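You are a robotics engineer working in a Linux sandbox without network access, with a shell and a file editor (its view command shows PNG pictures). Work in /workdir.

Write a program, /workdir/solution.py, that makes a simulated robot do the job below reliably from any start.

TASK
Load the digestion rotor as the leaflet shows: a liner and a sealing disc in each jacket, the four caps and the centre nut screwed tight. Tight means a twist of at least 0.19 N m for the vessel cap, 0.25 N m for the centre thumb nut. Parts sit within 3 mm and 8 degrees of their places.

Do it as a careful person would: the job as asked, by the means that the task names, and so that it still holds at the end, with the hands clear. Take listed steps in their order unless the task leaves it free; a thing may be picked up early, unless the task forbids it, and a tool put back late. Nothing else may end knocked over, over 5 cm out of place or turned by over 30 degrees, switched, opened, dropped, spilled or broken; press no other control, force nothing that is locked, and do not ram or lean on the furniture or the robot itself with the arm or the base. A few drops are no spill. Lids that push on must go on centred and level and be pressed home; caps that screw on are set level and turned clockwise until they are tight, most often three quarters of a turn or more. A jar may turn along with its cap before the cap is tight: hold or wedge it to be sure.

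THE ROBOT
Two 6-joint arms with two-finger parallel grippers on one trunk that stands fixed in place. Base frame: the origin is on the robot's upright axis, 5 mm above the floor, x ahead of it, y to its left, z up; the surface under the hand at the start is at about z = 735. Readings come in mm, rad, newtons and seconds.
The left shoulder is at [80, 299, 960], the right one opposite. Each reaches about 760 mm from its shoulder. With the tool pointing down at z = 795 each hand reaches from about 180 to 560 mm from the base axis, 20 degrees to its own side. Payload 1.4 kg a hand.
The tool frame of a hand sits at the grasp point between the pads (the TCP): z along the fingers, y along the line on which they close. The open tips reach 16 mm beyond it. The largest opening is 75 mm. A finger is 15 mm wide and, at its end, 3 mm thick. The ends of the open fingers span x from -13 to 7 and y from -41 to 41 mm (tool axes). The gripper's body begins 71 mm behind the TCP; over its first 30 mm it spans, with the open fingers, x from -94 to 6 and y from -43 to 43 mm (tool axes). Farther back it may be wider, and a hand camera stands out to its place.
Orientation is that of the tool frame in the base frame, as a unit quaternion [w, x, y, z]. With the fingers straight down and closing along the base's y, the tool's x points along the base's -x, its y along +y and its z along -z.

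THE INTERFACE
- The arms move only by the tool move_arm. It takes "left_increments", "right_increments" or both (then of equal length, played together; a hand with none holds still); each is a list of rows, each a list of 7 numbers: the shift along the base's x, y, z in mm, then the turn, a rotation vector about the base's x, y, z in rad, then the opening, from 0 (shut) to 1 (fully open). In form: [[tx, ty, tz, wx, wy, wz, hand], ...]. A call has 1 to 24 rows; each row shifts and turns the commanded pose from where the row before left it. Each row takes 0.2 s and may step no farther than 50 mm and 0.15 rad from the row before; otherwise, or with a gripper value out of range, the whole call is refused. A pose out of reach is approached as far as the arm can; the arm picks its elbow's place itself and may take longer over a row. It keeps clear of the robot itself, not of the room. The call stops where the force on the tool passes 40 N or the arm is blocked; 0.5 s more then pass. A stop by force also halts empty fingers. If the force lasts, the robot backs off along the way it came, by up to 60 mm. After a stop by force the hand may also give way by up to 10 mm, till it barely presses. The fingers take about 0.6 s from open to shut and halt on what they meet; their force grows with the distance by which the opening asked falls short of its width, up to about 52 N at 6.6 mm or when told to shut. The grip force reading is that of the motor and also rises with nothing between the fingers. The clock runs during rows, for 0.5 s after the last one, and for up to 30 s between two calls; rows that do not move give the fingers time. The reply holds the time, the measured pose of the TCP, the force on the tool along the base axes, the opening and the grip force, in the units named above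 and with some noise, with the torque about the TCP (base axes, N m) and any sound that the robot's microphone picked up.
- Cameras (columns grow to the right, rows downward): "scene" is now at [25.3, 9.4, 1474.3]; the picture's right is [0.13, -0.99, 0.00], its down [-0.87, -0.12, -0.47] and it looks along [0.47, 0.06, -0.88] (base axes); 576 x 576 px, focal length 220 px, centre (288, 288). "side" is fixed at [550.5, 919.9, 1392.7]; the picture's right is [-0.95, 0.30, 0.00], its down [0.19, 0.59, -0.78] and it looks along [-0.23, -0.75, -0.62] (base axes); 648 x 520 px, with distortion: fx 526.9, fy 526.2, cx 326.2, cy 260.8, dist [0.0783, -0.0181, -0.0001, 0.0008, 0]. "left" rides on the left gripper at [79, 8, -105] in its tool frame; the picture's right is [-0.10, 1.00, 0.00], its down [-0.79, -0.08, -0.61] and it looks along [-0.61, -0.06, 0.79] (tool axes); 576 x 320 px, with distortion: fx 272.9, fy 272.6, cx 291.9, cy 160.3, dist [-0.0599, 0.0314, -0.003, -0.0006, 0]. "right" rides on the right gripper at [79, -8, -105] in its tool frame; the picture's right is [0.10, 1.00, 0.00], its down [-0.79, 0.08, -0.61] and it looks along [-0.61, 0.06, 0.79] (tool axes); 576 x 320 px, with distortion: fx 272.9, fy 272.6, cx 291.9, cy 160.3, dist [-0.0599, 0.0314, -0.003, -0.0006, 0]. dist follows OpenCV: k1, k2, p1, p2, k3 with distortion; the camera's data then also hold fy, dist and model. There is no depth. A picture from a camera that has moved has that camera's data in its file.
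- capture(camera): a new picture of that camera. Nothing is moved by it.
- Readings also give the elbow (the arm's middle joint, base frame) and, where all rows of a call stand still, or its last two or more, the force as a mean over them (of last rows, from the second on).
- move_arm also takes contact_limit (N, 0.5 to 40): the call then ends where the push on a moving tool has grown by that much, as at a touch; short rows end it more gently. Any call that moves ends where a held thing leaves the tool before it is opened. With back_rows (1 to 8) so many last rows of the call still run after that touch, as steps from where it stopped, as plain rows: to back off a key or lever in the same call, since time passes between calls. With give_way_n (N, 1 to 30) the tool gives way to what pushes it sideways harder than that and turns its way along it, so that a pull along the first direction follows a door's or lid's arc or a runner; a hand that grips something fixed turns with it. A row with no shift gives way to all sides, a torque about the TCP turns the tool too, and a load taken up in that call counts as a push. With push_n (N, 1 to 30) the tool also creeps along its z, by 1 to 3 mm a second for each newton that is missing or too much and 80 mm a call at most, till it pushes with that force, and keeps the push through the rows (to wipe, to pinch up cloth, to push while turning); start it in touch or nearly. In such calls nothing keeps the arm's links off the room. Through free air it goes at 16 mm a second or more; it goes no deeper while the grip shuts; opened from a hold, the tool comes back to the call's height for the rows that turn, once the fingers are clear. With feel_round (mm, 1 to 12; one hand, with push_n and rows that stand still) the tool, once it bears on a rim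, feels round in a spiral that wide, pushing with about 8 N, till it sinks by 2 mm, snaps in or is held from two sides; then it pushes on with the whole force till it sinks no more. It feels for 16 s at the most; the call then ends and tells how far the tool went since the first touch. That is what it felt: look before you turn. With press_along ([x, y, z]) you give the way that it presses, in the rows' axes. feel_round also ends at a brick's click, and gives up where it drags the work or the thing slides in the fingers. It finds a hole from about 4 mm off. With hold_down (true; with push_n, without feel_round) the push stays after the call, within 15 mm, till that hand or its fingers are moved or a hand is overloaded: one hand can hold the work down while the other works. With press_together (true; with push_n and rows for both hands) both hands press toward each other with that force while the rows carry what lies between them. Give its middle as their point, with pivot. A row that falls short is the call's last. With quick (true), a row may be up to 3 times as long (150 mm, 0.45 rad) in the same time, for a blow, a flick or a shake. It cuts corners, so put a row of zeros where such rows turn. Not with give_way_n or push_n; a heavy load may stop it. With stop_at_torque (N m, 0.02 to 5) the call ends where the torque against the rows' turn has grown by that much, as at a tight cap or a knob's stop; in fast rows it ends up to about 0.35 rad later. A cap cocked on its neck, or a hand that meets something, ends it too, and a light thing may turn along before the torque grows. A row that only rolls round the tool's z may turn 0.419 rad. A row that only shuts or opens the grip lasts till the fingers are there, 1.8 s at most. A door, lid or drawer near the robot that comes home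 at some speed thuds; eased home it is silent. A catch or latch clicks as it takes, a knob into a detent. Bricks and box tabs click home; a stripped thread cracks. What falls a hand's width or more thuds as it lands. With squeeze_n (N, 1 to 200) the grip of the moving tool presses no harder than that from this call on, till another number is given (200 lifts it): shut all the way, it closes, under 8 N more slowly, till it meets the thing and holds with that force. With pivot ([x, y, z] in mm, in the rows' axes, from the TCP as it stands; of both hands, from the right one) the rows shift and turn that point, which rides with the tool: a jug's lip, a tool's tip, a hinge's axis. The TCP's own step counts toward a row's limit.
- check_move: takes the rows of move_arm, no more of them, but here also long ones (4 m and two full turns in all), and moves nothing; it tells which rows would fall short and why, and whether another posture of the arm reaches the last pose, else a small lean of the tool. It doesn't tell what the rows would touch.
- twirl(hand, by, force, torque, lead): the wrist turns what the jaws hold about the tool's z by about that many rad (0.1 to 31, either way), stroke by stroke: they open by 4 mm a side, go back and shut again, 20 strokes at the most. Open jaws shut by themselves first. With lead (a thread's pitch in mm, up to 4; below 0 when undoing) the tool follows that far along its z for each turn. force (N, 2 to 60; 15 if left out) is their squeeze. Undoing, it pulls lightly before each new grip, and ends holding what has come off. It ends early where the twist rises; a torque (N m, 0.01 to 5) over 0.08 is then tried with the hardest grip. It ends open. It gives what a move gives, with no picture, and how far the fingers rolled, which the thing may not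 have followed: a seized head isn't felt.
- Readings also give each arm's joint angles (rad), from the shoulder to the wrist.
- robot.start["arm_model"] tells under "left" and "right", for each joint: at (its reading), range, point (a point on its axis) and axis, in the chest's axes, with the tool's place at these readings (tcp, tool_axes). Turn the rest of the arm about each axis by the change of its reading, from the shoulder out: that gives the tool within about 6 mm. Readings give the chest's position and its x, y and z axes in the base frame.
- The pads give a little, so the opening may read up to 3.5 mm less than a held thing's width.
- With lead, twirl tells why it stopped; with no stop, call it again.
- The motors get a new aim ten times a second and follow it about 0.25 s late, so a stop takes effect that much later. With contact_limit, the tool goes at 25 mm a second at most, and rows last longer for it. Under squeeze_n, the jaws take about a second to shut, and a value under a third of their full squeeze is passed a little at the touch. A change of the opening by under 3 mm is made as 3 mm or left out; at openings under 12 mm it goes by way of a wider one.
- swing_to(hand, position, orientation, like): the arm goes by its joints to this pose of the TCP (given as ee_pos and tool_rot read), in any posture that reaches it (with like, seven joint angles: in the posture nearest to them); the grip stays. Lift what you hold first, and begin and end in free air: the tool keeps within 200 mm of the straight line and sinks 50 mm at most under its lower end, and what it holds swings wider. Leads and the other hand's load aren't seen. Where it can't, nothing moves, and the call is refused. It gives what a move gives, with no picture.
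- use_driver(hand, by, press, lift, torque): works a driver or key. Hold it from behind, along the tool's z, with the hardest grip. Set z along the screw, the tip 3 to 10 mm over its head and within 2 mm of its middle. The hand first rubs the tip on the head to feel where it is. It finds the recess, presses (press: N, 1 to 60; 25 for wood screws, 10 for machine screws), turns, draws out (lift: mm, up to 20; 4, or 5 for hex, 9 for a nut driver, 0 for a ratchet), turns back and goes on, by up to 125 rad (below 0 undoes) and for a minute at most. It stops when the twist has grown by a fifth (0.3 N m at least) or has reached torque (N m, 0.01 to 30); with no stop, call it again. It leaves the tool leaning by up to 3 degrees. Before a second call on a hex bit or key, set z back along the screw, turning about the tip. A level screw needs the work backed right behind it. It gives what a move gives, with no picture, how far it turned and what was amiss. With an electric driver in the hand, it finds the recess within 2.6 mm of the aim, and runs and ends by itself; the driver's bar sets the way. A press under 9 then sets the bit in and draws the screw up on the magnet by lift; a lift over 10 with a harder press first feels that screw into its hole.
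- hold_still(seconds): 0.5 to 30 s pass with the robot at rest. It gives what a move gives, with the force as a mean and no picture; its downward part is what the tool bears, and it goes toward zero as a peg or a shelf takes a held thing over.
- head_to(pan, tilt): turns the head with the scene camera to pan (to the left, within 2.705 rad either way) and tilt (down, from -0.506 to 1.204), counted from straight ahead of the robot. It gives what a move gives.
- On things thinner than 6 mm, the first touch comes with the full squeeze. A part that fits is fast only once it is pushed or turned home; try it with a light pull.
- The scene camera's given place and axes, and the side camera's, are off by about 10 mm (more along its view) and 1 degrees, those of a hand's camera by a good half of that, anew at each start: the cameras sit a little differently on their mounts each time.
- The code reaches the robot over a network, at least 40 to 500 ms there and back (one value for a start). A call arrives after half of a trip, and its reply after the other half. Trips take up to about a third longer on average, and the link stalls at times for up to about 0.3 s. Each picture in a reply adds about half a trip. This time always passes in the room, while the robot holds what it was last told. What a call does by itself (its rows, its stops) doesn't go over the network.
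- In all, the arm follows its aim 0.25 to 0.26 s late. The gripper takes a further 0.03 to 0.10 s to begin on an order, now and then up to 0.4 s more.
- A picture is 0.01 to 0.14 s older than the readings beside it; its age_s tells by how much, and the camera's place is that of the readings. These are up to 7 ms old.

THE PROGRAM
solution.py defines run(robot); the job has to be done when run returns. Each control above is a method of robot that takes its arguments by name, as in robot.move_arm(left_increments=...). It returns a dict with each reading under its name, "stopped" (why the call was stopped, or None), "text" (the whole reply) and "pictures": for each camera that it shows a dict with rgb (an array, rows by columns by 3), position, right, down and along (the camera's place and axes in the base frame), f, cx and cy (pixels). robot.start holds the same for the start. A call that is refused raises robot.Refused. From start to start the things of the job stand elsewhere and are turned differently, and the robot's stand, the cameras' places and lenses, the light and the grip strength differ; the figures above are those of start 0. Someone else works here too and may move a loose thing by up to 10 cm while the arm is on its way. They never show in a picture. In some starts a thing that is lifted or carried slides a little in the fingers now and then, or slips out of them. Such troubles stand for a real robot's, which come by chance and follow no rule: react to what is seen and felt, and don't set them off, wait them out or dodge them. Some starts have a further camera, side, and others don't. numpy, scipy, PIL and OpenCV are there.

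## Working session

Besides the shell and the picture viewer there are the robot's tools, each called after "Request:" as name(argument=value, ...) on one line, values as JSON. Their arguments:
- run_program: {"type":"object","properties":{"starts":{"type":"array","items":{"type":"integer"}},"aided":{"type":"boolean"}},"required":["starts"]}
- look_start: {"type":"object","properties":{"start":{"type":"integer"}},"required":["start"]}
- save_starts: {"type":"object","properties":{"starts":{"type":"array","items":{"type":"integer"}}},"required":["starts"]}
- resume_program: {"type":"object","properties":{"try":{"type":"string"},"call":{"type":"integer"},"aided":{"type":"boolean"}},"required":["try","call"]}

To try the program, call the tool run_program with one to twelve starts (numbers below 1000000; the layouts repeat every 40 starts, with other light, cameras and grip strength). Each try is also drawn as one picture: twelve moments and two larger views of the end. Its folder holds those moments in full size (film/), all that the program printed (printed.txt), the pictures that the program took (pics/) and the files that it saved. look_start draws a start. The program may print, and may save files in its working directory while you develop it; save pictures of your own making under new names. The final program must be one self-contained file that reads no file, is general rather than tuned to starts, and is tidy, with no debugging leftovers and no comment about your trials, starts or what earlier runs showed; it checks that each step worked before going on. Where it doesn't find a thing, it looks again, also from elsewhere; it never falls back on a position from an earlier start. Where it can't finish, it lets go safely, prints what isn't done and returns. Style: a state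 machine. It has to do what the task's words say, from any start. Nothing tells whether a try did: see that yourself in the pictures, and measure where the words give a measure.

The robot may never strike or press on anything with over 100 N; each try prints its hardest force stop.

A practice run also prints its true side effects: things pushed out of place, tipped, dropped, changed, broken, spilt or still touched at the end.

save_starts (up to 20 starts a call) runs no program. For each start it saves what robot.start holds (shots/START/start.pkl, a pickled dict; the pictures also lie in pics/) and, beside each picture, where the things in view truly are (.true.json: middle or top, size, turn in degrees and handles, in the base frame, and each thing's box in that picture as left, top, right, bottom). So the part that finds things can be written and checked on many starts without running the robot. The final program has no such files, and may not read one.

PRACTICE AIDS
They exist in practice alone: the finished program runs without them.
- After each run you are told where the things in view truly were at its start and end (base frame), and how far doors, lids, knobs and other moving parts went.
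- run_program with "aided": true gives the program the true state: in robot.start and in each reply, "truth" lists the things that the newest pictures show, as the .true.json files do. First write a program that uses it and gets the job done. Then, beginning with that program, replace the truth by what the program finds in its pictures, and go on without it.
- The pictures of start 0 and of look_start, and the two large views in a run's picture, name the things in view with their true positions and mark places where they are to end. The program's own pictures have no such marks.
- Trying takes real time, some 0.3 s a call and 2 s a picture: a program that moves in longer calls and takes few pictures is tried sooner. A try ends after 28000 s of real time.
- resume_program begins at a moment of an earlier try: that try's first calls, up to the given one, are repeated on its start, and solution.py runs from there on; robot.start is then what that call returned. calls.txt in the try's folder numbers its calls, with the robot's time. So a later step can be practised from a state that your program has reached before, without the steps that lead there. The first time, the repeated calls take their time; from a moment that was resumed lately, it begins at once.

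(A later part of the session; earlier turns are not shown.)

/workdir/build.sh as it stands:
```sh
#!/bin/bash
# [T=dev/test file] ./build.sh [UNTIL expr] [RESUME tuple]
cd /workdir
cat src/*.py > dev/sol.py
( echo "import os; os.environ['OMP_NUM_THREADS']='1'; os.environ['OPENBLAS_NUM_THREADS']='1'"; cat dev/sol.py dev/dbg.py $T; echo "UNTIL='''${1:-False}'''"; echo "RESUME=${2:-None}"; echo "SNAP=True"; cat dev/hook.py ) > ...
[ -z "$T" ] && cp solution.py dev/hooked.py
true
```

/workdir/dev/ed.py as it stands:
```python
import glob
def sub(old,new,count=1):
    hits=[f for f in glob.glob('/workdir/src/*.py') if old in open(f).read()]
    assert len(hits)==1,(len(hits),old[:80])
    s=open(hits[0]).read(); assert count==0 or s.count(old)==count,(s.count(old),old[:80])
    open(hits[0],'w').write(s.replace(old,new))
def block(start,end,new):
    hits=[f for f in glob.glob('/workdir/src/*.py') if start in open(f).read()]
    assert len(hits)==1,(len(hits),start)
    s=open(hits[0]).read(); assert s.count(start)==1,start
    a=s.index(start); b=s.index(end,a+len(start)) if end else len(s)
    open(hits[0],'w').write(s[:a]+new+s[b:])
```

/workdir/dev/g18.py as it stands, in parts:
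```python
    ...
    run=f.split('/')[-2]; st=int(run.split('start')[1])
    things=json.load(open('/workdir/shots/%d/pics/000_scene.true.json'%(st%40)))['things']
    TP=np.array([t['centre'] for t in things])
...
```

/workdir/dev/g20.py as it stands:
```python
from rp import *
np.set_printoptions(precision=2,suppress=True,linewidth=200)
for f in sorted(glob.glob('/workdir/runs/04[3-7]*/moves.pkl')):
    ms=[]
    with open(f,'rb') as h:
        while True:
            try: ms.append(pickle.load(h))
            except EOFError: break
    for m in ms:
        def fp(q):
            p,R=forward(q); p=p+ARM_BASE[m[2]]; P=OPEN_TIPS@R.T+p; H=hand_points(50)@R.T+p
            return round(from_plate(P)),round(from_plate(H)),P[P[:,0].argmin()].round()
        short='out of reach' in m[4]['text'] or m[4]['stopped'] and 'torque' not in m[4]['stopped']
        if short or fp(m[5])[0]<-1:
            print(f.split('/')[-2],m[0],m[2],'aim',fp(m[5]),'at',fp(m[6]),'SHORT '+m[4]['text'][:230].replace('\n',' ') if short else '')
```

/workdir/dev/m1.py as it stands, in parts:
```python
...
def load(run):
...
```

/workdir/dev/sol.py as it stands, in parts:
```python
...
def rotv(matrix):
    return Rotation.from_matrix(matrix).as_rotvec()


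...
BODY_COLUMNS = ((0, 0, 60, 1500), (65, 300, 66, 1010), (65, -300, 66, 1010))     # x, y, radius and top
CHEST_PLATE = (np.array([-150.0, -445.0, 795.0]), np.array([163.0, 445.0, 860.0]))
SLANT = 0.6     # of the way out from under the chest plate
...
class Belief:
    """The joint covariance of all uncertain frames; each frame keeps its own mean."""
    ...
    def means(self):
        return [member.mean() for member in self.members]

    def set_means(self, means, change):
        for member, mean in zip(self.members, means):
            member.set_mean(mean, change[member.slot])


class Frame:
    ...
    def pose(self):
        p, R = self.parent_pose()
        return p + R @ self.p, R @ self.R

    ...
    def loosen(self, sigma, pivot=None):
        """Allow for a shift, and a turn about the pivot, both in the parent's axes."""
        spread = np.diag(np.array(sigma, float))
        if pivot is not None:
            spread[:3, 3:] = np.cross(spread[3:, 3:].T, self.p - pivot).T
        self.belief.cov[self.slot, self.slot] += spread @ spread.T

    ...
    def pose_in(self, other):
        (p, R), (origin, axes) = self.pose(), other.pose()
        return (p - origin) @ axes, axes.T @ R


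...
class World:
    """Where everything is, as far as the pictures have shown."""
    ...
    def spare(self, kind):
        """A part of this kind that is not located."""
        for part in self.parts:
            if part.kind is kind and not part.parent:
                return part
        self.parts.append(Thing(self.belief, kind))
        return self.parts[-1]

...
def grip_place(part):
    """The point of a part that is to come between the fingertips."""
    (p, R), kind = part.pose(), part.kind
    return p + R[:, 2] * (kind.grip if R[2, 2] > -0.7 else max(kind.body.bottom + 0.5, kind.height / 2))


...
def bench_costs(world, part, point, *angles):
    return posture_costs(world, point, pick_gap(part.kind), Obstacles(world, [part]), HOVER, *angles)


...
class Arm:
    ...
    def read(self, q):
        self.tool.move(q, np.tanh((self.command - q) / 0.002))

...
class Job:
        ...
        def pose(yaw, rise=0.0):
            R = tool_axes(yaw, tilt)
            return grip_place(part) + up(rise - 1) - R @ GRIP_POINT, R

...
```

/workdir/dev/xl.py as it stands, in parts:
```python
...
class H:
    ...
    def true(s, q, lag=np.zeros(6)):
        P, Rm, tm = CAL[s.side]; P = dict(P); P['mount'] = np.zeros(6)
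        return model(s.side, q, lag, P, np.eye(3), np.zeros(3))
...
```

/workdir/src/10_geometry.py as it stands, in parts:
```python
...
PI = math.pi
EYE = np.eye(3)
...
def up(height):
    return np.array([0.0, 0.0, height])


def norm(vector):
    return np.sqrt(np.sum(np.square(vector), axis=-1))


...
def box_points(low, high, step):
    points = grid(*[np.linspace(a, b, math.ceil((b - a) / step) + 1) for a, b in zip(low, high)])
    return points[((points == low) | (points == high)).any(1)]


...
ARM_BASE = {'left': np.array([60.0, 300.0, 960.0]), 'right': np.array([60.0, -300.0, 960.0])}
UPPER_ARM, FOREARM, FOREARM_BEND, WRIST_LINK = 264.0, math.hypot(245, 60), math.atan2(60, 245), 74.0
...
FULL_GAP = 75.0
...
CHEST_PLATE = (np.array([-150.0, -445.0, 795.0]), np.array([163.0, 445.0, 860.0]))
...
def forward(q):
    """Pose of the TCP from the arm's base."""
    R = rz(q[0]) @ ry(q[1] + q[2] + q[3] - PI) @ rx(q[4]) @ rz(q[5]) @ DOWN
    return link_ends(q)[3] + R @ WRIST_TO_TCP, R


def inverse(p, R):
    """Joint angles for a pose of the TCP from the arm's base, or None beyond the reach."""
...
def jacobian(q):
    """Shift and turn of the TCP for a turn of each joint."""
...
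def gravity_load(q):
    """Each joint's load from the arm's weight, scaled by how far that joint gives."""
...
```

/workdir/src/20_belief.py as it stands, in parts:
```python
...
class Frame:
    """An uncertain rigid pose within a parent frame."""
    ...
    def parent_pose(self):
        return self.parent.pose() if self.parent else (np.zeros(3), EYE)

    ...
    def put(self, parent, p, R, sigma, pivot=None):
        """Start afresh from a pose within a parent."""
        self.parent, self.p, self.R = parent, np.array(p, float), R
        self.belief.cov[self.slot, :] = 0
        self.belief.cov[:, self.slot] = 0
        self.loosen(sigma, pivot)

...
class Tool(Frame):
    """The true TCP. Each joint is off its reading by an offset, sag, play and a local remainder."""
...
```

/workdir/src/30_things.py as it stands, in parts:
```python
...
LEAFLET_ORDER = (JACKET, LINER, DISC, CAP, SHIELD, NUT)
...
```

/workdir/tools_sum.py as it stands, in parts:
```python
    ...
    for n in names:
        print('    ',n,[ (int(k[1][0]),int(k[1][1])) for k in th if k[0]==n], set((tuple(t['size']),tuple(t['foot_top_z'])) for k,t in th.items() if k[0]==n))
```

```bash
cd /workdir/dev && sed -i "s/short='out of reach' in m\[4\]\['text'\] or /short=/; s/m\[4\]\['text'\]/m[4]['stopped']/" g20.py; python g20.py | cut -c1-300 | head -60; cd ..; grep -h -B1 "did not go" runs/04[3-7]*/out.txt | cut -c1-400 | head -30
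```

```text
043_start164 65 left aim (213, 147, array([376.,  37., 882.])) at (259, 139, array([422., 293., 892.])) SHORT stopped in row 4 (left hand): the held thing left the tool; the commanded pose is now the measured one
043_start164 260 right aim (288, 176, array([451., -61., 956.])) at (88, 95, array([242., -13., 984.])) SHORT stopped in row 4 (right hand): the held thing left the tool; the commanded pose is now the measured one
043_start164 827 right aim (329, 197, array([ 492., -214.,  831.])) at (330, 198, array([ 493., -215.,  824.])) SHORT stopped in row 6 (right hand): the held thing left the tool; the commanded pose is now the measured one
043_start167 1013 left aim (70, 70, array([ 85., 520., 856.])) at (78, 80, array([102., 538., 881.])) SHORT stopped in row 11 (left hand): the arm was blocked; the commanded pose is now the measured one
043_start171 92 right aim (338, 210, array([501., 150., 869.])) at (340, 212, array([503., 150., 869.])) SHORT stopped in row 5 (right hand): the held thing left the tool; the commanded pose is now the measured one
043_start171 153 left aim (279, 137, array([442., 407., 867.])) at (279, 137, array([442., 407., 866.])) SHORT stopped in row 5 (left hand): the held thing left the tool; the commanded pose is now the measured one
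043_start171 1087 left aim (154, 53, array([ 317., -123.,  820.])) at (153, 49, array([ 316., -124.,  817.])) SHORT stopped in row 6 (left hand): the held thing left the tool; the commanded pose is now the measured one
045_start214 179 left aim (135, 64, array([244., 580., 886.])) at (134, 63, array([243., 579., 885.])) SHORT stopped in row 5 (left hand): the held thing left the tool; the commanded pose is now the measured one
045_start217 44 left aim (-4, -5, array([153., 304., 776.])) at (2, 3, array([160., 305., 788.])) 
045_start217 48 left aim (-21, -12, array([139., 286., 791.])) at (-7, 0, array([156., 295., 816.])) 
045_start217 49 left aim (-7, 0, array([156., 295., 816.])) at (-9, -2, array([154., 295., 818.])) 
045_start217 50 left aim (-2, -2, array([154., 295., 858.])) at (-11, -4, array([152., 295., 835.])) 
045_start217 51 left aim (-11, -4, array([152., 295., 835.])) at (-11, -4, array([152., 295., 836.])) 
045_start217 54 left aim (-6, -6, array([151., 304., 775.])) at (-6, 1, array([157., 298., 848.])) 
045_start217 55 left aim (-6, 1, array([157., 298., 848.])) at (-8, -1, array([155., 298., 848.])) 
045_start217 58 left aim (-22, -12, array([139., 286., 791.])) at (5, 3, array([153., 294., 868.])) 
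045_start217 62 left aim (-9, -9, array([146., 301., 778.])) at (6, 2, array([154., 294., 868.])) 
045_start217 66 left aim (-7, -7, array([149., 303., 774.])) at (7, 3, array([155., 298., 867.])) 
045_start217 70 left aim (-22, -12, array([139., 286., 791.])) at (-2, 0, array([156., 290., 858.])) 
045_start217 71 left aim (-2, 0, array([156., 290., 858.])) at (-2, 0, array([155., 289., 858.])) 
045_start217 78 left aim (-21, -13, array([138., 287., 788.])) at (9, 4, array([151., 292., 872.])) 
045_start217 82 left aim (-8, -9, array([146., 300., 779.])) at (7, 4, array([154., 295., 870.])) 
045_start217 86 left aim (-7, -7, array([149., 303., 774.])) at (6, 3, array([154., 296., 868.])) 
045_start217 90 left aim (-22, -12, array([139., 286., 791.])) at (6, 2, array([155., 290., 868.])) 
045_start217 98 left aim (-22, -12, array([139., 286., 791.])) at (7, 1, array([156., 292., 868.])) 
045_start217 303 left aim (262, 147, array([425., 220., 953.])) at (136, 122, array([299., 418., 953.])) SHORT stopped in row 5 (left hand): the held thing left the tool; the commanded pose is now the measured one
045_start217 394 right aim (173, 165, array([ 336., -212.,  831.])) at (104, 54, array([267., 292., 945.])) SHORT stopped in row 5 (right hand): the held thing left the tool; the commanded pose is now the measured one
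045_start223 27 left aim (237, 174, array([400., 582., 877.])) at (238, 174, array([401., 582., 874.])) SHORT stopped in row 6 (left hand): the held thing left the tool; the commanded pose is now the measured one
046_start137 493 left aim (-31, -20, array([132., 265., 804.])) at (3, 4, array([165., 310., 792.])) 
046_start137 497 left aim (-33, -22, array([130., 273., 803.])) at (0, 0, array([163., 310., 837.])) 
046_start137 504 left aim (-24, -12, array([139., 252., 801.])) at (-4, -2, array([159., 235., 799.])) 
046_start137 505 left aim (-4, -2, array([159., 235., 799.])) at (-3, -1, array([160., 235., 800.])) 
046_start137 506 left aim (-2, 0, array([161., 235., 840.])) at (-1, 2, array([162., 234., 842.])) 
046_start137 512 left aim (-23, -13, array([140., 263., 802.])) at (-1, 1, array([162., 232., 854.])) 
046_start137 547 left aim (-30, -18, array([133., 272., 799.])) at (-3, -2, array([159., 312., 793.])) 
046_start137 548 left aim (-3, -2, array([159., 312., 793.])) at (-2, -1, array([161., 311., 795.])) 
046_start137 551 left aim (-26, -14, array([137., 260., 805.])) at (3, 3, array([166., 230., 835.])) 
046_start137 593 left aim (-29, -18, array([134., 272., 804.])) at (4, 4, array([165., 312., 792.])) 
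046_start137 632 left aim (-27, -15, array([136., 249., 796.])) at (1, 2, array([162., 232., 791.])) 
046_start137 640 left aim (-28, -17, array([135., 271., 804.])) at (-6, 5, array([157., 264., 812.])) 
046_start137 641 left aim (-6, 5, array([157., 264., 812.])) at (-8, 3, array([155., 265., 812.])) 
046_start137 642 left aim (-8, 4, array([155., 265., 852.])) at (-6, 1, array([152., 267., 854.])) 
046_start177 24 left aim (-2, -3, array([155., 303., 778.])) at (7, 7, array([164., 304., 785.])) 
046_start177 28 left aim (-22, -11, array([140., 281., 793.])) at (-7, 0, array([156., 298., 818.])) 
046_start177 29 left aim (-7, 0, array([156., 298., 818.])) at (-10, -3, array([153., 298., 820.])) 
046_start177 32 left aim (-2, -3, array([155., 303., 778.])) at (-1, 0, array([156., 298., 859.])) 
046_start177 36 left aim (-18, -11, array([141., 287., 788.])) at (4, 0, array([155., 293., 864.])) 
046_start177 40 left aim (-20, -10, array([141., 285., 792.])) at (-9, 0, array([154., 287., 837.])) 
046_start177 41 left aim (-9, 0, array([154., 287., 837.])) at (-9, -1, array([154., 287., 837.])) 
046_start177 44 left aim (-2, -3, array([155., 303., 778.])) at (3, 1, array([154., 303., 863.])) 
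046_start177 48 left aim (-3, -3, array([154., 302., 781.])) at (-4, 1, array([159., 298., 802.])) 
046_start177 49 left aim (-4, 1, array([159., 298., 802.])) at (-5, 1, array([158., 298., 802.])) 
046_start177 50 left aim (-4, 1, array([159., 298., 842.])) at (-5, 0, array([158., 298., 840.])) 
046_start177 52 left aim (-20, -10, array([141., 285., 792.])) at (-8, -2, array([155., 292., 823.])) 
046_start177 53 left aim (-8, -2, array([155., 292., 823.])) at (-10, -3, array([153., 292., 824.])) 
046_start177 56 left aim (-19, -11, array([140., 287., 788.])) at (0, 0, array([156., 291., 860.])) 
046_start177 60 left aim (-3, -3, array([155., 303., 778.])) at (-5, 1, array([158., 303., 805.])) 
046_start177 61 left aim (-5, 1, array([158., 303., 805.])) at (-5, 1, array([158., 303., 805.])) 
046_start177 62 left aim (-5, 1, array([158., 302., 845.])) at (-7, -1, array([156., 304., 842.])) 
046_start177 64 left aim (-22, -11, array([139., 281., 793.])) at (-10, -3, array([153., 296., 833.])) 
     #363 move r n4 t597 p [ 363.4 -266.9  876.4] e [ -53.6 -160.8  -52.6] [-375 -309  582 -276  -12  -10] F [-1 -2 -2] Tz 0.03 gap 0.0
A move did not go through: TESTDROP the held thing cap
--
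     #538 move r n9 t928 p [ 237.4 -435.3  831.5] e [ 1.6 -1.   1.5] [ 0 -7  0 -4  0 -2] F [ 1 -1 -2] Tz -0.01 gap 0.0
A move did not go through: TESTDROP the held thing cap
--
     #756 move r n6 t1343 p [ 596.7 -217.   902.2] e [138.4 -27.3 -58.9] [-146  546 -553    2   78  129] F [3 1 0] Tz 0.02 gap 0.0
A move did not go through: TESTDROP the held thing shield
--
     #770 move r n5 t1370 p [ 630.4 -242.5  904.3] e [170.9 -51.7 -56.3] [-195  722 -914  166   94  169] F [1 0 0] Tz 0.02 gap 0.0
A move did not go through: TESTDROP the held thing shield
--
     #814 move r n6 t1438 p [ 324.5 -134.7  934.5] e [-136.4  -65.4  -27.8] [  -5 -574  764 -198  198  348] F [-1  1 -1] Tz 0.02 gap 0.0
A move did not go through: TESTDROP the held thing centre nut
--
     #829 move r n5 t1470 p [ 366.9 -162.2  901.7] e [-92.5 -94.6 -58.9] [-160 -426  757 -314  261  496] F [ 2  1 -1] Tz 0.02 gap 0.0
A move did not go through: TESTDROP the held thing centre nut
--
   | heard: thud
A move did not go through: TESTDROP the held thing cap
--
   | heard: thud
A move did not go through: TESTDROP the held thing cap
--
     #464 move r n4 t701 p [ 317.1 -102.2  863.2] e [-208.   -62.9  -46.8] [ 106 -729 1244 -505  140  249] F [ 0  1 -3] Tz -0.02 gap 0.0
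A move did not go through: TESTDROP the held thing cap
--
   | heard: thud
A move did not go through: TESTDROP the held thing shield
--
```

```bash
cd /workdir && cp -r src /workdir/dev/src_047 && cd dev && python - <<'E'
from ed import *
block('class Tool(Frame):', None, '''class Tool(Frame):
    """The true TCP. Each joint is off its reading by an offset, sag, play, an error at full stretch and a local remainder.

    The wrist's offsets hardly shift the TCP of a hand that points down, unless the arm is stretched."""
    SIGMA = np.array([[8, 10, 10, 50, 50, 50], [0, 1.2, 1.5, 2.5, 3, 0], [1.5, .8, .8, 1, 1, 1],
                      [20, 8, 30, 20, 0, 0], [1, 1, 1.2, 2.5, 2.5, 2.5]]) * 1e-3
    USUAL = np.pad([[0, .6, .5, 2, 3.5, 0], [-2.5, -1, -.5, -.5, -1, -.6]], ((1, 2), (0, 0))) * 1e-3
    LEVERS = -jacobian(np.array([0, 0, PI / 2, PI / 2, 0, 0]))[:3, 3:]

    def __init__(self, belief, side, q):
        self.side, self.errors, self.q, self.play, self.gap = side, self.USUAL.copy(), q, np.zeros(6), FULL_GAP
        base = Frame(belief, None, ARM_BASE[side], EYE, [3, 3, 3, .006, .009, .003])
        super().__init__(belief, base, *forward(q), self.SIGMA.ravel())
        self.move(q, self.play)
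        self.barred = []    # joint angles that the arm was stopped from reaching

    def stretch(self, q):
        """The share of the shift from the wrist's offsets that shows in this posture."""
        outward = abs(self.shift[0] * math.cos(q[0]) + self.shift[1] * math.sin(q[0]))
        return max(0.0, 1 - 44 * math.sin((q[2] - FOREARM_BEND) / 2) / max(outward, 5.0))

    def causes(self, q, play):
        return np.array([np.ones(6), gravity_load(q), play, np.full(6, self.stretch(q)), np.ones(6)])

    def true_angles(self, q, play):
        return q + (self.errors * self.causes(q, play)).sum(0)

    def true_pose(self, q, play):
        p, R = forward(self.true_angles(q, play))
        return p + (1 - self.stretch(q)) * self.shift, R

    def move(self, q, play):
        """Take new readings; the local remainder fades as the arm goes elsewhere."""
        kept = math.exp(-norm(q - self.q) / 1.5)
        rest = slice(self.slot.stop - 6, self.slot.stop)
        self.belief.cov[rest, :] *= kept
        self.belief.cov[:, rest] *= kept
        self.belief.cov[rest, rest] += np.diag((1 - kept ** 2) * self.SIGMA[-1] ** 2)
        self.q, self.play = q, play
        self.set_mean(self.errors * [[1], [1], [1], [1], [kept]], np.zeros(self.SIGMA.size))

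    def mean(self):
        return self.errors

    def set_mean(self, mean, change):
        self.errors = mean + change.reshape(-1, 6)
        self.shift = self.LEVERS @ self.errors[0, 3:]
        self.p, self.R = self.true_pose(self.q, self.play)

    def own_motions(self):
        joints = jacobian(self.true_angles(self.q, self.play))
        motions = np.hstack([joints * cause for cause in self.causes(self.q, self.play)])
        motions[:3, 3:6] += (1 - self.stretch(self.q)) * self.LEVERS
        return motions

    def trouble_at(self, q):
        """About how often the arm was stopped on its way to such joint angles."""
        return sum(math.exp(-(norm(q - barred) / 0.3) ** 2) for barred in self.barred)

    def pose_at(self, q):
        """Where the TCP would truly be at these readings."""
        (origin, axes), (p, R) = self.parent_pose(), self.true_pose(q, np.zeros(6))
        return origin + axes @ p, axes @ R

    def solve(self, p, R):
        """The readings at which the TCP truly has this pose, or None."""
        (origin, axes), stretch = self.parent_pose(), 0.0
        for _ in range(12):
            angles = inverse((p - origin) @ axes - (1 - stretch) * self.shift, axes.T @ R)
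            if angles is None:
                return None
            q = angles - self.errors[0] - stretch * self.errors[3]
            q += angles - self.true_angles(q, np.zeros(6))
            stretch, before = self.stretch(q), stretch
            if abs(stretch - before) < 0.003:
                return q
        return None


''')
E
cd .. && ./build.sh && tail -5 src/20_belief.py | cat -A | tail -4; grep -n "errors\|SIGMA" src/*.py dev/hook.py dev/dbg.py | grep -v "^src/20"; ls dev/*.py | tr '\n' ' '; cat dev/g5.py | head -50
```

```text
                return q$
        return None$
$
$
src/10_geometry.py:4:with the errors of both arms and all cameras; it is fed with the outlines seen in each picture.
src/60_plan.py:344:    errors = choices - [0, 0, 0.3, 270]
src/60_plan.py:345:    errors[:, 1] -= skew if axis is None else wrap(bearing(axis) + skew - lines, PI)
src/60_plan.py:347:    for index, yaw, tilt, distance in choices[np.argsort(abs(errors) @ [0.7, 1, 1.5, 0.006])]:
src/70_arm.py:119:        slack = self.tool.errors[2]
src/70_arm.py:125:        self.aim = self.tool.q + self.tool.errors[2] * self.tool.play
src/80_job.py:380:        """Find everything from above, then learn each arm's errors by looking at the rotor."""
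dev/hook.py:134:    print('bias', [a.bias for a in job.arms.values()], 'errors', *[t.errors * 1e3 for t in job.world.tools.values()], sep='\n')
dev/T_drag.py dev/T_drop.py dev/T_drop2.py dev/T_noscrew.py dev/T_shield.py dev/T_twist.py dev/b1.py dev/b2.py dev/base.py dev/c1.py dev/cam.py dev/coll.py dev/d1.py dev/dbg.py dev/drags.py dev/drops.py dev/e.py dev/e1.py dev/e12.py dev/e15.py dev/e2.py dev/e3.py dev/e4.py dev/e4s.py dev/e5.py dev/e6.py dev/e60.py dev/e61.py dev/e62.py dev/e63.py dev/e64.py dev/e6s.py dev/e70.py dev/e71.py dev/e72.py dev/e73.py dev/e74.py dev/e75.py dev/ed.py dev/f1.py dev/f2.py dev/f3.py dev/f4.py dev/f5.py dev/fit1.py dev/fit2.py dev/fit3.py dev/fit4.py dev/g1.py dev/g10.py dev/g11.py dev/g12.py dev/g13.py dev/g14.py dev/g15.py dev/g16.py dev/g17.py dev/g18.py dev/g19.py dev/g2.py dev/g20.py dev/g3.py dev/g4.py dev/g5.py dev/g6.py dev/g7.py dev/g8.py dev/g9.py dev/h0.py dev/h1.py dev/hook.py dev/hooked.py dev/m1.py dev/m2.py dev/m3.py dev/mk_ds.py dev/mk_ds2.py dev/mkcal.py dev/p1.py dev/p2.py dev/p3.py dev/q1.py dev/q2.py dev/q3.py dev/q4.py dev/q5.py dev/q6.py dev/q7.py dev/q8.py dev/r1.py dev/rp.py dev/shrink.py dev/sm.py dev/sol.py dev/st.py dev/t1.py dev/t2.py dev/t3.py dev/t4.py dev/t5.py dev/t6.py dev/t7.py dev/t8.py dev/u1.py dev/u2.py dev/u3.py dev/u4.py dev/u5.py dev/u6.py dev/u7.py dev/u8.py dev/u9.py dev/v1.py dev/v2.py dev/vis0.py dev/w1.py dev/x.py dev/x1.py dev/xl.py dev/y1.py dev/y10.py dev/y2.py dev/y3.py dev/y4.py dev/y5.py dev/y6.py dev/y7.py dev/y8.py dev/y9.py from rp import *
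import re
np.set_printoptions(precision=2,suppress=True,linewidth=200)
def boxd(pts):
    d=np.c_[pts[:,0]-163, abs(pts[:,1])-445, np.maximum(pts[:,2]-860,795-pts[:,2])]
    return np.where(d.max(1)>0, norm(np.maximum(d,0)), d.max(1))
ok=[]
for f in sorted(glob.glob('/workdir/runs/04*/moves.pkl')):
    txt=open(f.replace('moves.pkl','out.txt')).read()
    bad={int(m.group(1)) for m in re.finditer(r"#(\d+) move[^\n]*\n[^\n]*robot's body",txt)}
    with open(f,'rb') as h:
        while True:
            try: n,t,k,kw,d,aim,q=pickle.load(h)
            except EOFError: break
            gap=d[k+'_finger_gap']
            def cl(q):
                p,R=forward(q); sh=with_wrist(hand_points(gap),q); pts=sh@R.T+p+ARM_BASE[k]; dd=boxd(pts); i=dd.argmin()
                sh2=with_wrist(hand_points(75),q); d2=boxd(sh2@R.T+p+ARM_BASE[k])
                return dd.min(), sh[i].round(0), pts[i].round(0), d2.min()
            if n in bad: print(f.split('/')[-2],n,k,'gap',gap,'at %.1f'%cl(q)[0],cl(q)[1],cl(q)[2],'open %.1f'%cl(q)[3],'aim %.1f'%cl(aim)[0],cl(aim)[1])
            else:
                p=forward(q)[0]+ARM_BASE[k]
                if p[0]<300: ok.append((cl(q)[0],f.split('/')[-2],n,gap,*cl(q)[1:]))
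for x in sorted(ok,key=lambda x:x[0])[:40:2]: print('%.1f'%x[0],*x[1:-1],'%.1f'%x[-1])
```

```bash
cd /workdir/dev && python - <<'E'
from ed import *
sub("[20, 8, 30, 20, 0, 0]","[20, 6, 8, 15, 0, 0]")
E
cd .. && ./build.sh && cd dev && cat src_047/*.py > old047.py && cat > g21.py <<'E'
import os; os.environ['OMP_NUM_THREADS']='1'
import pickle, numpy as np, old047, sol
from sol import norm,rotv,up,EYE
RUNS='045_start222 047_start233 047_start234 047_start235 047_start241 047_start242 047_start244 047_start57'.split()
def replay(M,A):
    B=M.Belief(); T={}; C={}
    for s in M.SIDES:
        D=[d for d in A if d['side']==s]
        T[s]=M.Tool(B,s,D[0]['q']); C[s]=M.Frame(B,T[s],*D[-1]['est'][2],[1,1,1,.005,.005,.005])
    rot=M.Frame(B,None,*A[0]['est'][3],[15,15,8,0,0,.05]); E=[]
    for d in A:
        if d['sup']<0.65 or d['cnt']<60: continue
        t,c=T[d['side']],C[d['side']]; new=norm(t.q-d['q'])>0.1; t.move(d['q'],d['play']); rot.loosen([.3,.3,0,0,0,.006])
        for it in range(1):
            cp,cR=c.pose_in(rot); dR=d['pose'][1]@cR.T; r=np.r_[d['pose'][0]-dR@cp,rotv(dR)]
            if new: E.append((d['q'][2],norm(r[:3]+np.cross(r[3:],t.pose_in(rot)[0])),d['side']))
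            H=c.motions()-rot.motions(); p,R=rot.pose()
            H=np.vstack([R.T@(H[:3]+np.cross(H[3:].T,p).T),R.T@H[3:]])
            S=H@B.cov@H.T+np.linalg.inv(d['info']+1e-6*np.eye(6)); K=B.cov@H.T@np.linalg.inv(S)
            B.set_means(B.means(),K@r); B.cov=B.cov-K@S@K.T
    out=[]
    for s in M.SIDES: out+=[e[:2] for e in E if e[2]==s][2:]
    return np.array(out)
for run in RUNS:
    A=pickle.load(open('/tmp/cal_%s.pkl'%run,'rb'))
    print(run,*['%s rms %.2f worst %s'%(M.__name__,np.sqrt((E[:,1]**2).mean()),np.sort(E[:,1])[-4:].round(1)) for M in (old047,sol) for E in [replay(M,A)]])
# round trip of solve
B=sol.Belief(); t=sol.Tool(B,'right',np.array([0,.5,1.5,1,0,0.])); rng=np.random.default_rng(0)
for off in (.13,.05,0,-.05,-.1):
    e=t.USUAL.copy(); e[0,3:]=off,.03,.05; e[3]=[.03,.005,.005,.01,0,0]; t.set_mean(e,np.zeros(30)); L=[]
    for el in (.42,.47,.52,.6,.7,.8,1,1.2,2):
        er=[]
        for k in range(50):
            q=np.array([rng.uniform(-1,1),1.4-el/2,el,1.3-el/2,rng.normal(0,.3),rng.normal(0,.7)]); p,R=t.pose_at(q); q2=t.solve(p,R)
            er.append(np.nan if q2 is None else norm(t.pose_at(q2)[0]-p))
        L.append('%.2f: %.2f/%d'%(el,np.nanmax(er+[0]),np.isnan(er).sum()))
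    print(off,*L)
E
python g21.py
```

```text
045_start222 old047 rms 2.40 worst [4.4 5.2 5.9 6.2] sol rms 1.76 worst [2.8 2.8 3.  6. ]
047_start233 old047 rms 5.39 worst [ 9.4 13.3 16.  20.3] sol rms 2.82 worst [ 3.9  4.5  5.1 13.1]
047_start234 old047 rms 1.96 worst [3.1 3.7 4.6 5.2] sol rms 1.85 worst [3.1 3.6 3.8 5.6]
047_start235 old047 rms 3.99 worst [ 6.7  7.6  8.8 12.2] sol rms 1.78 worst [2.9 3.  3.2 3.8]
047_start241 old047 rms 2.12 worst [3.8 3.9 4.7 5.3] sol rms 2.07 worst [3.8 4.3 4.7 5.1]
047_start242 old047 rms 1.83 worst [2.9 3.2 3.6 7. ] sol rms 1.78 worst [2.8 3.1 3.3 7. ]
047_start244 old047 rms 3.53 worst [6.7 6.8 7.6 8.5] sol rms 1.93 worst [3.3 4.1 4.7 5.5]
047_start57 old047 rms 1.69 worst [2.8 3.  3.2 3.3] sol rms 1.64 worst [2.6 2.7 2.9 2.9]
0.13 0.42: 0.18/4 0.47: 0.19/0 0.52: 0.18/0 0.60: 0.18/0 0.70: 0.17/0 0.80: 0.16/0 1.00: 0.16/0 1.20: 0.16/0 2.00: 0.05/0
0.05 0.42: 0.31/44 0.47: 0.26/0 0.52: 0.21/0 0.60: 0.19/0 0.70: 0.15/0 0.80: 0.15/0 1.00: 0.05/0 1.20: 0.05/0 2.00: 0.05/0
0 0.42: 0.29/0 0.47: 0.05/0 0.52: 0.05/0 0.60: 0.05/0 0.70: 0.05/0 0.80: 0.05/0 1.00: 0.05/0 1.20: 0.05/0 2.00: 0.05/0
-0.05 0.42: 0.00/50 0.47: 0.27/48 0.52: 0.24/16 0.60: 0.18/0 0.70: 0.16/0 0.80: 0.14/0 1.00: 0.05/0 1.20: 0.05/0 2.00: 0.05/0
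-0.1 0.42: 0.00/50 0.47: 0.00/50 0.52: 0.20/47 0.60: 0.16/35 0.70: 0.18/0 0.80: 0.14/0 1.00: 0.15/0 1.20: 0.09/0 2.00: 0.05/0
```

```bash
cd /workdir/dev && cat > g22.py <<'E'
from rp import *
import json
for L in range(40):
    things=json.load(open('/workdir/shots/%d/pics/000_scene.true.json'%L))['things']
    near=[t for t in things if t['centre'][0]<235]
    if not near: continue
    W=World(pickle.load(open('/workdir/shots/%d/start.pkl'%L,'rb')))
    z=min(t['foot_top_z'][0] for t in things); out=[]
    for t in things:
        k=next((k for k in LEAFLET_ORDER if k.name.split()[-1] in t['name']),None)
        if k: t['part']=p=W.spare(k); p.put(W.bench,np.r_[t['centre'][:2],0],EYE,np.zeros(6))
    for t in near:
        r=[]
        for bz in (730,750):
          W.bench.p=up(bz)
          for x in (163,168,172):
            CHEST_PLATE[1][0]=x; c=bench_costs(W,t['part'],grip_place(t['part'])); r.append('%.0f'%c.min())
        print(L,t['name'],t['centre'][:2],*r,flush=True)
E
python g22.py; python g20.py | grep -v SHORT | grep -v "start217\|046_start137\|046_start177\|046_start57" | head -20
```

```text
0 sealing disc [207.0, -15.0] 0 0 0 0 0 0
1 sealing disc [227.0, -207.0] 0 1 1 0 0 0
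5 sample liner [206.0, 245.0] 0 0 0 0 0 0
7 sealing disc [230.0, -174.0] 0 0 0 0 0 0
7 pressure jacket [227.0, 255.0] 0 0 0 0 0 0
9 sealing disc [195.0, -20.0] 0 0 0 0 0 0
10 sealing disc [218.0, -157.0] 0 0 0 0 0 0
13 sealing disc [227.0, 212.0] 0 0 0 0 0 0
14 sealing disc [227.0, 200.0] 0 0 0 0 0 0
14 pressure jacket [189.0, 465.0] 0 0 0 0 0 0
14 sealing disc [222.0, 285.0] 0 0 0 0 0 0
16 sealing disc [215.0, -154.0] 0 0 0 0 0 0
17 pressure jacket [228.0, 206.0] 0 0 0 0 0 0
17 sealing disc [218.0, 491.0] 0 0 0 0 0 0
17 pressure jacket [200.0, 332.0] 0 0 0 0 0 0
17 sample liner [205.0, 430.0] 0 0 0 0 0 0
17 sealing disc [181.0, 271.0] inf inf inf inf inf inf
19 pressure jacket [229.0, 417.0] 0 0 0 0 0 0
21 sealing disc [183.0, -153.0] 0 0 0 0 0 0
22 sealing disc [217.0, -294.0] 0 0 0 0 0 0
24 pressure jacket [232.0, 173.0] 0 0 0 0 0 0
24 sealing disc [211.0, -254.0] 0 0 0 0 0 0
27 pressure jacket [202.0, 247.0] 0 0 0 0 0 0
27 sealing disc [217.0, -179.0] 0 0 0 0 0 0
32 vessel cap [199.0, -224.0] 0 0 0 0 0 0
36 sample liner [225.0, 461.0] 0 0 0 0 0 0
37 sealing disc [197.0, -190.0] 1 1 2 1 1 2
```

```bash
cd /workdir/dev && python - <<'E'
from ed import *
sub("np.array([163.0, 445.0, 860.0])","np.array([170.0, 445.0, 860.0])")
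E
cd .. && grep -n CHEST_PLATE src/*.py | cut -c1-170; rm -f runs/04[3-6]*/snaps.pkl; df -h /workdir | tail -1; ./build.sh "spy.n>2500"; awk 'length>130' dev/sol.py; python -c "import ast;ast.parse(open('solution.py').read())"
```

```text
src/10_geometry.py:108:CHEST_PLATE = (np.array([-150.0, -445.0, 795.0]), np.array([170.0, 445.0, 860.0]))
src/10_geometry.py:114:    x, y, _ = CHEST_PLATE[1] + 45 - abs(point)
src/10_geometry.py:120:    points = points + np.maximum(0, CHEST_PLATE[0][2] - points[:, 2:]) * [SLANT, 0, 0]
src/10_geometry.py:121:    return (abs(points) - CHEST_PLATE[1]).max(1).min()
src/40_view.py:61:        self.paint(hidden, box_points(*CHEST_PLATE, 40) + [10, 0, 0])
src/80_job.py:409:        unlikely = 400.0 * world.plainly_shown(view, spots) + 10 * np.maximum(0, CHEST_PLATE[1][0] - spots[:, 0]) + \
/dev/vda        252G   22G   60G  28% /
```

```bash
cd /workdir/dev && python - <<'E'
from ed import *
sub("box_points(*CHEST_PLATE, 40) + [10, 0, 0]","box_points(*CHEST_PLATE, 40) + [4, 0, 0]")
E
cd .. && ./build.sh "spy.n>2500"
```

```text
(no output)
```

Request:
run_program(starts=[244,233,235,222,164,57,221,224,245,246,247,248])

```text
start 244: the program ran to its end; ended at 1680 s after 836 calls; force stops 0; side effects: none; picture: runs/048_start244/film.png
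truly, at the start (base frame, mm): pressure jacket middle [303.0, 433.0, 780.0], turned 6.0 degrees; sample liner middle [522.0, 442.0, 776.0], turned -99.0 degrees; sealing disc middle [458.0, 168.0, 749.0], turned -117.0 degrees; pressure jacket middle [417.0, 413.0, 780.0], turned 76.0 degrees; sample liner middle [342.0, 265.0, 776.0], turned -74.0 degrees; sealing disc middle [399.0, 226.0, 749.0], turned 78.0 degrees; pressure jacket middle [273.0, 238.0, 780.0], turned -72.0 degrees; sample liner middle [299.0, 333.0, 776.0], turned -150.0 degrees; sealing disc middle [385.0, -189.0, 749.0], turned 31.0 degrees; pressure jacket middle [619.0, 225.0, 780.0], turned -70.0 degrees; sample liner middle [609.0, 63.0, 776.0], turned -89.0 degrees; sealing disc middle [267.0, -294.0, 749.0], turned -2.0 degrees; rotor shield middle [513.0, -255.0, 752.0], turned -173.0 degrees; vessel cap middle [539.0, -409.0, 759.0], turned -165.0 degrees; vessel cap middle [300.0, -162.0, 759.0], turned -166.0 degrees; vessel cap middle [428.0, -457.0, 759.0], turned -91.0 degrees
truly, at the end (base frame, mm): pressure jacket middle [493.0, 35.0, 796.0], turned -40.0 degrees; sample liner middle [416.0, 45.0, 810.0], turned -167.0 degrees; sealing disc middle [483.0, -43.0, 846.0], turned -133.0 degrees; pressure jacket middle [416.0, 45.0, 796.0], turned 20.0 degrees; sample liner middle [406.0, -31.0, 810.0], turned -45.0 degrees; sealing disc middle [415.0, 45.0, 846.0], turned 44.0 degrees; pressure jacket middle [405.0, -31.0, 796.0], turned -98.0 degrees; sample liner middle [493.0, 35.0, 810.0], turned 176.0 degrees; sealing disc middle [406.0, -31.0, 846.0], turned 46.0 degrees; pressure jacket middle [482.0, -42.0, 796.0], turned 141.0 degrees; sample liner middle [483.0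, -43.0, 810.0], turned 140.0 degrees; sealing disc middle [493.0, 35.0, 846.0], turned -27.0 degrees; rotor shield middle [449.0, 1.0, 876.0], turned -98.0 degrees; vessel cap middle [493.0, 35.0, 844.0], turned -89.0 degrees; vessel cap middle [416.0, 45.0, 844.0], turned -146.0 degrees; vessel cap middle [482.0, -42.0, 844.0], turned -15.0 degrees
t1680 w5475 n836 [4, 4, 4, 4, 1, 1] 5 survey1 search3 choose24 inspec3 approa21 grasp20 carry18 align18 insert18 releas18 check18 set_do2 screw5 finish1 report1

start 233: the simulator could not run this start; take another

start 235: the program ran to its end; ended at 1551 s after 917 calls; force stops 0; side effects: none; picture: runs/048_start235/film.png
truly, at the start (base frame, mm): pressure jacket middle [638.0, 123.0, 787.0], turned -59.0 degrees; sample liner middle [560.0, 138.0, 783.0], turned 118.0 degrees; sealing disc middle [346.0, -107.0, 756.0], turned -78.0 degrees; pressure jacket middle [663.0, -90.0, 787.0], turned 151.0 degrees; sample liner middle [491.0, 63.0, 783.0], turned 3.0 degrees; sealing disc middle [622.0, -208.0, 756.0], turned -84.0 degrees; pressure jacket middle [429.0, 198.0, 787.0], turned 136.0 degrees; sample liner middle [683.0, 216.0, 783.0], turned 64.0 degrees; sealing disc middle [411.0, -261.0, 756.0], turned 107.0 degrees; pressure jacket middle [356.0, 237.0, 787.0], turned 27.0 degrees; sample liner middle [371.0, -24.0, 783.0], turned 81.0 degrees; sealing disc middle [350.0, -426.0, 756.0], turned 143.0 degrees; rotor shield middle [619.0, -359.0, 759.0], turned 79.0 degrees; vessel cap middle [487.0, -642.0, 766.0], turned -61.0 degrees; vessel cap middle [523.0, -524.0, 766.0], turned -23.0 degrees; vessel cap middle [349.0, -647.0, 766.0], turned 3.0 degrees
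truly, at the end (base frame, mm): pressure jacket middle [555.0, -89.0, 803.0], turned -104.0 degrees; sample liner middle [479.0, -73.0, 817.0], turned 92.0 degrees; sealing disc middle [539.0, -166.0, 853.0], turned -118.0 degrees; pressure jacket middle [539.0, -165.0, 803.0], turned -163.0 degrees; sample liner middle [539.0, -165.0, 817.0], turned -73.0 degrees; sealing disc middle [478.0, -73.0, 853.0], turned -13.0 degrees; pressure jacket middle [463.0, -149.0, 803.0], turned 136.0 degrees; sample liner middle [555.0, -89.0, 817.0], turned -9.0 degrees; sealing disc middle [463.0, -149.0, 853.0], turned 117.0 degrees; pressure jacket middle [479.0, -73.0, 803.0], turned -44.0 degrees; sample liner middle [463.0, -149.0, 817.0], turned 58.0 degrees; sealing disc middle [555.0, -89.0, 853.0], turned -159.0 degrees; rotor shield middle [509.0, -118.0, 884.0], turned 79.0 degrees; vessel cap middle [463.0, -149.0, 852.0], turned 11.0 degrees; vessel cap middle [555.0, -89.0, 852.0], turned 36.0 degrees; vessel cap middle [539.0, -165.0, 852.0], turned 23.0 degrees
t1551 w5476 n917 [4, 4, 4, 4, 1, 1] 5 survey1 search2 choose23 inspec4 approa21 grasp20 carry18 align19 insert19 releas18 check18 set_do2 screw5 finish1 report1

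start 222: the program ran to its end; ended at 1416 s after 773 calls; force stops 0; side effects: none; picture: runs/048_start222/film.png
truly, at the start (base frame, mm): pressure jacket middle [335.0, 69.0, 786.0], turned 105.0 degrees; sample liner middle [387.0, 225.0, 782.0], turned 132.0 degrees; sealing disc middle [447.0, 101.0, 755.0], turned -37.0 degrees; pressure jacket middle [450.0, 199.0, 786.0], turned -43.0 degrees; sample liner middle [631.0, -54.0, 782.0], turned -97.0 degrees; sealing disc middle [367.0, 125.0, 755.0], turned 1.0 degrees; pressure jacket middle [637.0, 135.0, 786.0], turned 139.0 degrees; sample liner middle [468.0, 291.0, 782.0], turned -46.0 degrees; sealing disc middle [313.0, -20.0, 755.0], turned -39.0 degrees; pressure jacket middle [482.0, 429.0, 786.0], turned 79.0 degrees; sample liner middle [306.0, 193.0, 782.0], turned 80.0 degrees; sealing disc middle [217.0, -294.0, 755.0], turned 43.0 degrees; rotor shield middle [476.0, -286.0, 758.0], turned 74.0 degrees; vessel cap middle [244.0, -472.0, 765.0], turned -112.0 degrees; vessel cap middle [275.0, -239.0, 765.0], turned -3.0 degrees; vessel cap middle [582.0, -112.0, 765.0], turned 56.0 degrees
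truly, at the end (base frame, mm): pressure jacket middle [419.0, 2.0, 802.0], turned 72.0 degrees; sample liner middle [418.0, 2.0, 816.0], turned 91.0 degrees; sealing disc middle [474.0, -95.0, 852.0], turned -105.0 degrees; pressure jacket middle [494.0, -18.0, 802.0], turned -47.0 degrees; sample liner middle [474.0, -94.0, 816.0], turned -53.0 degrees; sealing disc middle [399.0, -73.0, 852.0], turned -22.0 degrees; pressure jacket middle [474.0, -94.0, 802.0], turned 13.0 degrees; sample liner middle [399.0, -73.0, 816.0], turned -25.0 degrees; sealing disc middle [494.0, -18.0, 852.0], turned -59.0 degrees; pressure jacket middle [398.0, -73.0, 802.0], turned 74.0 degrees; sample liner middle [494.0, -18.0, 816.0], turned 67.0 degrees; sealing disc middle [418.0, 2.0, 852.0], turned -144.0 degrees; rotor shield middle [446.0, -46.0, 882.0], turned 134.0 degrees; vessel cap middle [419.0, 2.0, 850.0], turned 51.0 degrees; vessel cap middle [474.0, -94.0, 850.0], turned 34.0 degrees; vessel cap middle [398.0, -73.0, 850.0], turned 76.0 degrees
t1416 w5094 n773 [4, 4, 4, 4, 1, 1] 5 survey1 search1 choose20 inspec4 approa19 grasp19 carry18 align18 insert18 releas18 check18 set_do1 screw5 finish1 report1

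start 164: the simulator could not run this start; take another

start 57: the simulator could not run this start; take another

start 221: the simulator could not run this start; take another

start 224: the simulator could not run this start; take another

start 245: the program ran to its end; ended at 1472 s after 782 calls; force stops 0; side effects: none; picture: runs/048_start245/film.png
truly, at the start (base frame, mm): pressure jacket middle [292.0, 35.0, 787.0], turned 139.0 degrees; sample liner middle [206.0, 245.0, 783.0], turned -140.0 degrees; sealing disc middle [258.0, -149.0, 756.0], turned -46.0 degrees; pressure jacket middle [379.0, 322.0, 787.0], turned 56.0 degrees; sample liner middle [337.0, 388.0, 783.0], turned 25.0 degrees; sealing disc middle [556.0, 119.0, 756.0], turned 21.0 degrees; pressure jacket middle [407.0, 506.0, 787.0], turned 121.0 degrees; sample liner middle [539.0, 268.0, 783.0], turned -74.0 degrees; sealing disc middle [350.0, -201.0, 756.0], turned -87.0 degrees; pressure jacket middle [517.0, 460.0, 787.0], turned -152.0 degrees; sample liner middle [307.0, 280.0, 783.0], turned 19.0 degrees; sealing disc middle [286.0, 136.0, 756.0], turned 47.0 degrees; rotor shield middle [488.0, -180.0, 759.0], turned 28.0 degrees; vessel cap middle [321.0, -273.0, 766.0], turned 95.0 degrees; vessel cap middle [495.0, -382.0, 766.0], turned 81.0 degrees; vessel cap middle [654.0, -10.0, 766.0], turned 155.0 degrees
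truly, at the end (base frame, mm): pressure jacket middle [473.0, 80.0, 803.0], turned -143.0 degrees; sample liner middle [473.0, 79.0, 817.0], turned -75.0 degrees; sealing disc middle [396.0, 69.0, 853.0], turned -7.0 degrees; pressure jacket middle [406.0, -8.0, 803.0], turned -25.0 degrees; sample liner middle [396.0, 69.0, 817.0], turned -31.0 degrees; sealing disc middle [484.0, 2.0, 853.0], turned 40.0 degrees; pressure jacket middle [396.0, 69.0, 803.0], turned 35.0 degrees; sample liner middle [406.0, -8.0, 817.0], turned -168.0 degrees; sealing disc middle [473.0, 80.0, 853.0], turned -84.0 degrees; pressure jacket middle [483.0, 3.0, 803.0], turned 157.0 degrees; sample liner middle [484.0, 3.0, 817.0], turned 15.0 degrees; sealing disc middle [407.0, -8.0, 853.0], turned 29.0 degrees; rotor shield middle [440.0, 36.0, 884.0], turned 20.0 degrees; vessel cap middle [396.0, 69.0, 851.0], turned 168.0 degrees; vessel cap middle [406.0, -8.0, 851.0], turned 123.0 degrees; vessel cap middle [473.0, 80.0, 851.0], turned 172.0 degrees
t1472 w5205 n782 [4, 4, 4, 4, 1, 1] 5 survey1 search1 choose19 inspec4 approa18 grasp18 carry18 align18 insert18 releas18 check18 screw5 finish1 report1

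start 246: the program ran to its end; ended at 1436 s after 824 calls; force stops 0; side effects: none; picture: runs/048_start246/film.png
truly, at the start (base frame, mm): pressure jacket middle [318.0, 331.0, 787.0], turned -42.0 degrees; sample liner middle [459.0, 244.0, 783.0], turned -148.0 degrees; sealing disc middle [323.0, 172.0, 756.0], turned -5.0 degrees; pressure jacket middle [415.0, 316.0, 787.0], turned 105.0 degrees; sample liner middle [312.0, 417.0, 783.0], turned 177.0 degrees; sealing disc middle [311.0, -37.0, 756.0], turned -32.0 degrees; pressure jacket middle [605.0, 125.0, 787.0], turned 139.0 degrees; sample liner middle [617.0, 209.0, 783.0], turned 118.0 degrees; sealing disc middle [304.0, 269.0, 756.0], turned 101.0 degrees; pressure jacket middle [491.0, 328.0, 787.0], turned -24.0 degrees; sample liner middle [242.0, 152.0, 783.0], turned -177.0 degrees; sealing disc middle [284.0, 27.0, 756.0], turned 62.0 degrees; rotor shield middle [535.0, -362.0, 759.0], turned 85.0 degrees; vessel cap middle [367.0, -312.0, 766.0], turned 35.0 degrees; vessel cap middle [357.0, -560.0, 766.0], turned 83.0 degrees; vessel cap middle [627.0, -88.0, 766.0], turned -63.0 degrees
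truly, at the end (base frame, mm): pressure jacket middle [482.0, -14.0, 803.0], turned -40.0 degrees; sample liner middle [482.0, -14.0, 817.0], turned 158.0 degrees; sealing disc middle [482.0, -14.0, 853.0], turned -95.0 degrees; pressure jacket middle [405.0, -2.0, 803.0], turned 19.0 degrees; sample liner middle [404.0, -2.0, 817.0], turned 109.0 degrees; sealing disc middle [471.0, -91.0, 853.0], turned -38.0 degrees; pressure jacket middle [470.0, -91.0, 803.0], turned 20.0 degrees; sample liner middle [470.0, -91.0, 817.0], turned 3.0 degrees; sealing disc middle [404.0, -2.0, 853.0], turned 94.0 degrees; pressure jacket middle [393.0, -79.0, 803.0], turned -41.0 degrees; sample liner middle [394.0, -79.0, 817.0], turned 135.0 degrees; sealing disc middle [393.0, -79.0, 853.0], turned 36.0 degrees; rotor shield middle [437.0, -46.0, 883.0], turned 85.0 degrees; vessel cap middle [393.0, -79.0, 851.0], turned 80.0 degrees; vessel cap middle [482.0, -14.0, 851.0], turned 152.0 degrees; vessel cap middle [470.0, -91.0, 851.0], turned 5.0 degrees
t1436 w4993 n824 [4, 4, 4, 4, 1, 1] 5 survey1 search2 choose23 inspec3 approa21 grasp20 carry18 align19 insert19 releas18 check18 set_do2 screw5 finish1 report1

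start 247: the program ran to its end; ended at 1534 s after 763 calls; force stops 0; side effects: none; picture: runs/048_start247/film.png
truly, at the start (base frame, mm): pressure jacket middle [576.0, 156.0, 787.0], turned 18.0 degrees; sample liner middle [318.0, 425.0, 783.0], turned -161.0 degrees; sealing disc middle [243.0, 116.0, 756.0], turned -165.0 degrees; pressure jacket middle [272.0, -12.0, 787.0], turned 31.0 degrees; sample liner middle [555.0, 356.0, 783.0], turned -145.0 degrees; sealing disc middle [293.0, 338.0, 756.0], turned 131.0 degrees; pressure jacket middle [408.0, 449.0, 787.0], turned 116.0 degrees; sample liner middle [553.0, 12.0, 783.0], turned -41.0 degrees; sealing disc middle [230.0, -174.0, 756.0], turned 5.0 degrees; pressure jacket middle [227.0, 255.0, 787.0], turned -122.0 degrees; sample liner middle [408.0, 149.0, 783.0], turned -108.0 degrees; sealing disc middle [312.0, 119.0, 756.0], turned -145.0 degrees; rotor shield middle [359.0, -287.0, 759.0], turned 105.0 degrees; vessel cap middle [451.0, -459.0, 766.0], turned -66.0 degrees; vessel cap middle [351.0, -509.0, 766.0], turned 14.0 degrees; vessel cap middle [616.0, -76.0, 766.0], turned 117.0 degrees
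truly, at the end (base frame, mm): pressure jacket middle [384.0, -42.0, 803.0], turned 91.0 degrees; sample liner middle [380.0, 36.0, 817.0], turned 127.0 degrees; sealing disc middle [461.0, -39.0, 853.0], turned -85.0 degrees; pressure jacket middle [461.0, -38.0, 803.0], turned 32.0 degrees; sample liner middle [384.0, -42.0, 817.0], turned -125.0 degrees; sealing disc middle [457.0, 40.0, 853.0], turned 88.0 degrees; pressure jacket middle [380.0, 36.0, 803.0], turned 31.0 degrees; sample liner middle [457.0, 40.0, 817.0], turned -125.0 degrees; sealing disc middle [384.0, -42.0, 853.0], turned 6.0 degrees; pressure jacket middle [458.0, 40.0, 803.0], turned -149.0 degrees; sample liner middle [461.0, -38.0, 817.0], turned -113.0 degrees; sealing disc middle [380.0, 36.0, 853.0], turned -137.0 degrees; rotor shield middle [421.0, -2.0, 883.0], turned 105.0 degrees; vessel cap middle [384.0, -42.0, 851.0], turned 0.0 degrees; vessel cap middle [458.0, 40.0, 851.0], turned 95.0 degrees; vessel cap middle [380.0, 36.0, 851.0], turned 99.0 degrees
t1534 w5126 n763 [4, 4, 4, 4, 1, 1] 5 survey1 search1 choose19 inspec4 approa18 grasp18 carry18 align18 insert18 releas18 check18 screw5 finish1 report1

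start 248: the simulator could not run this start; take another
```

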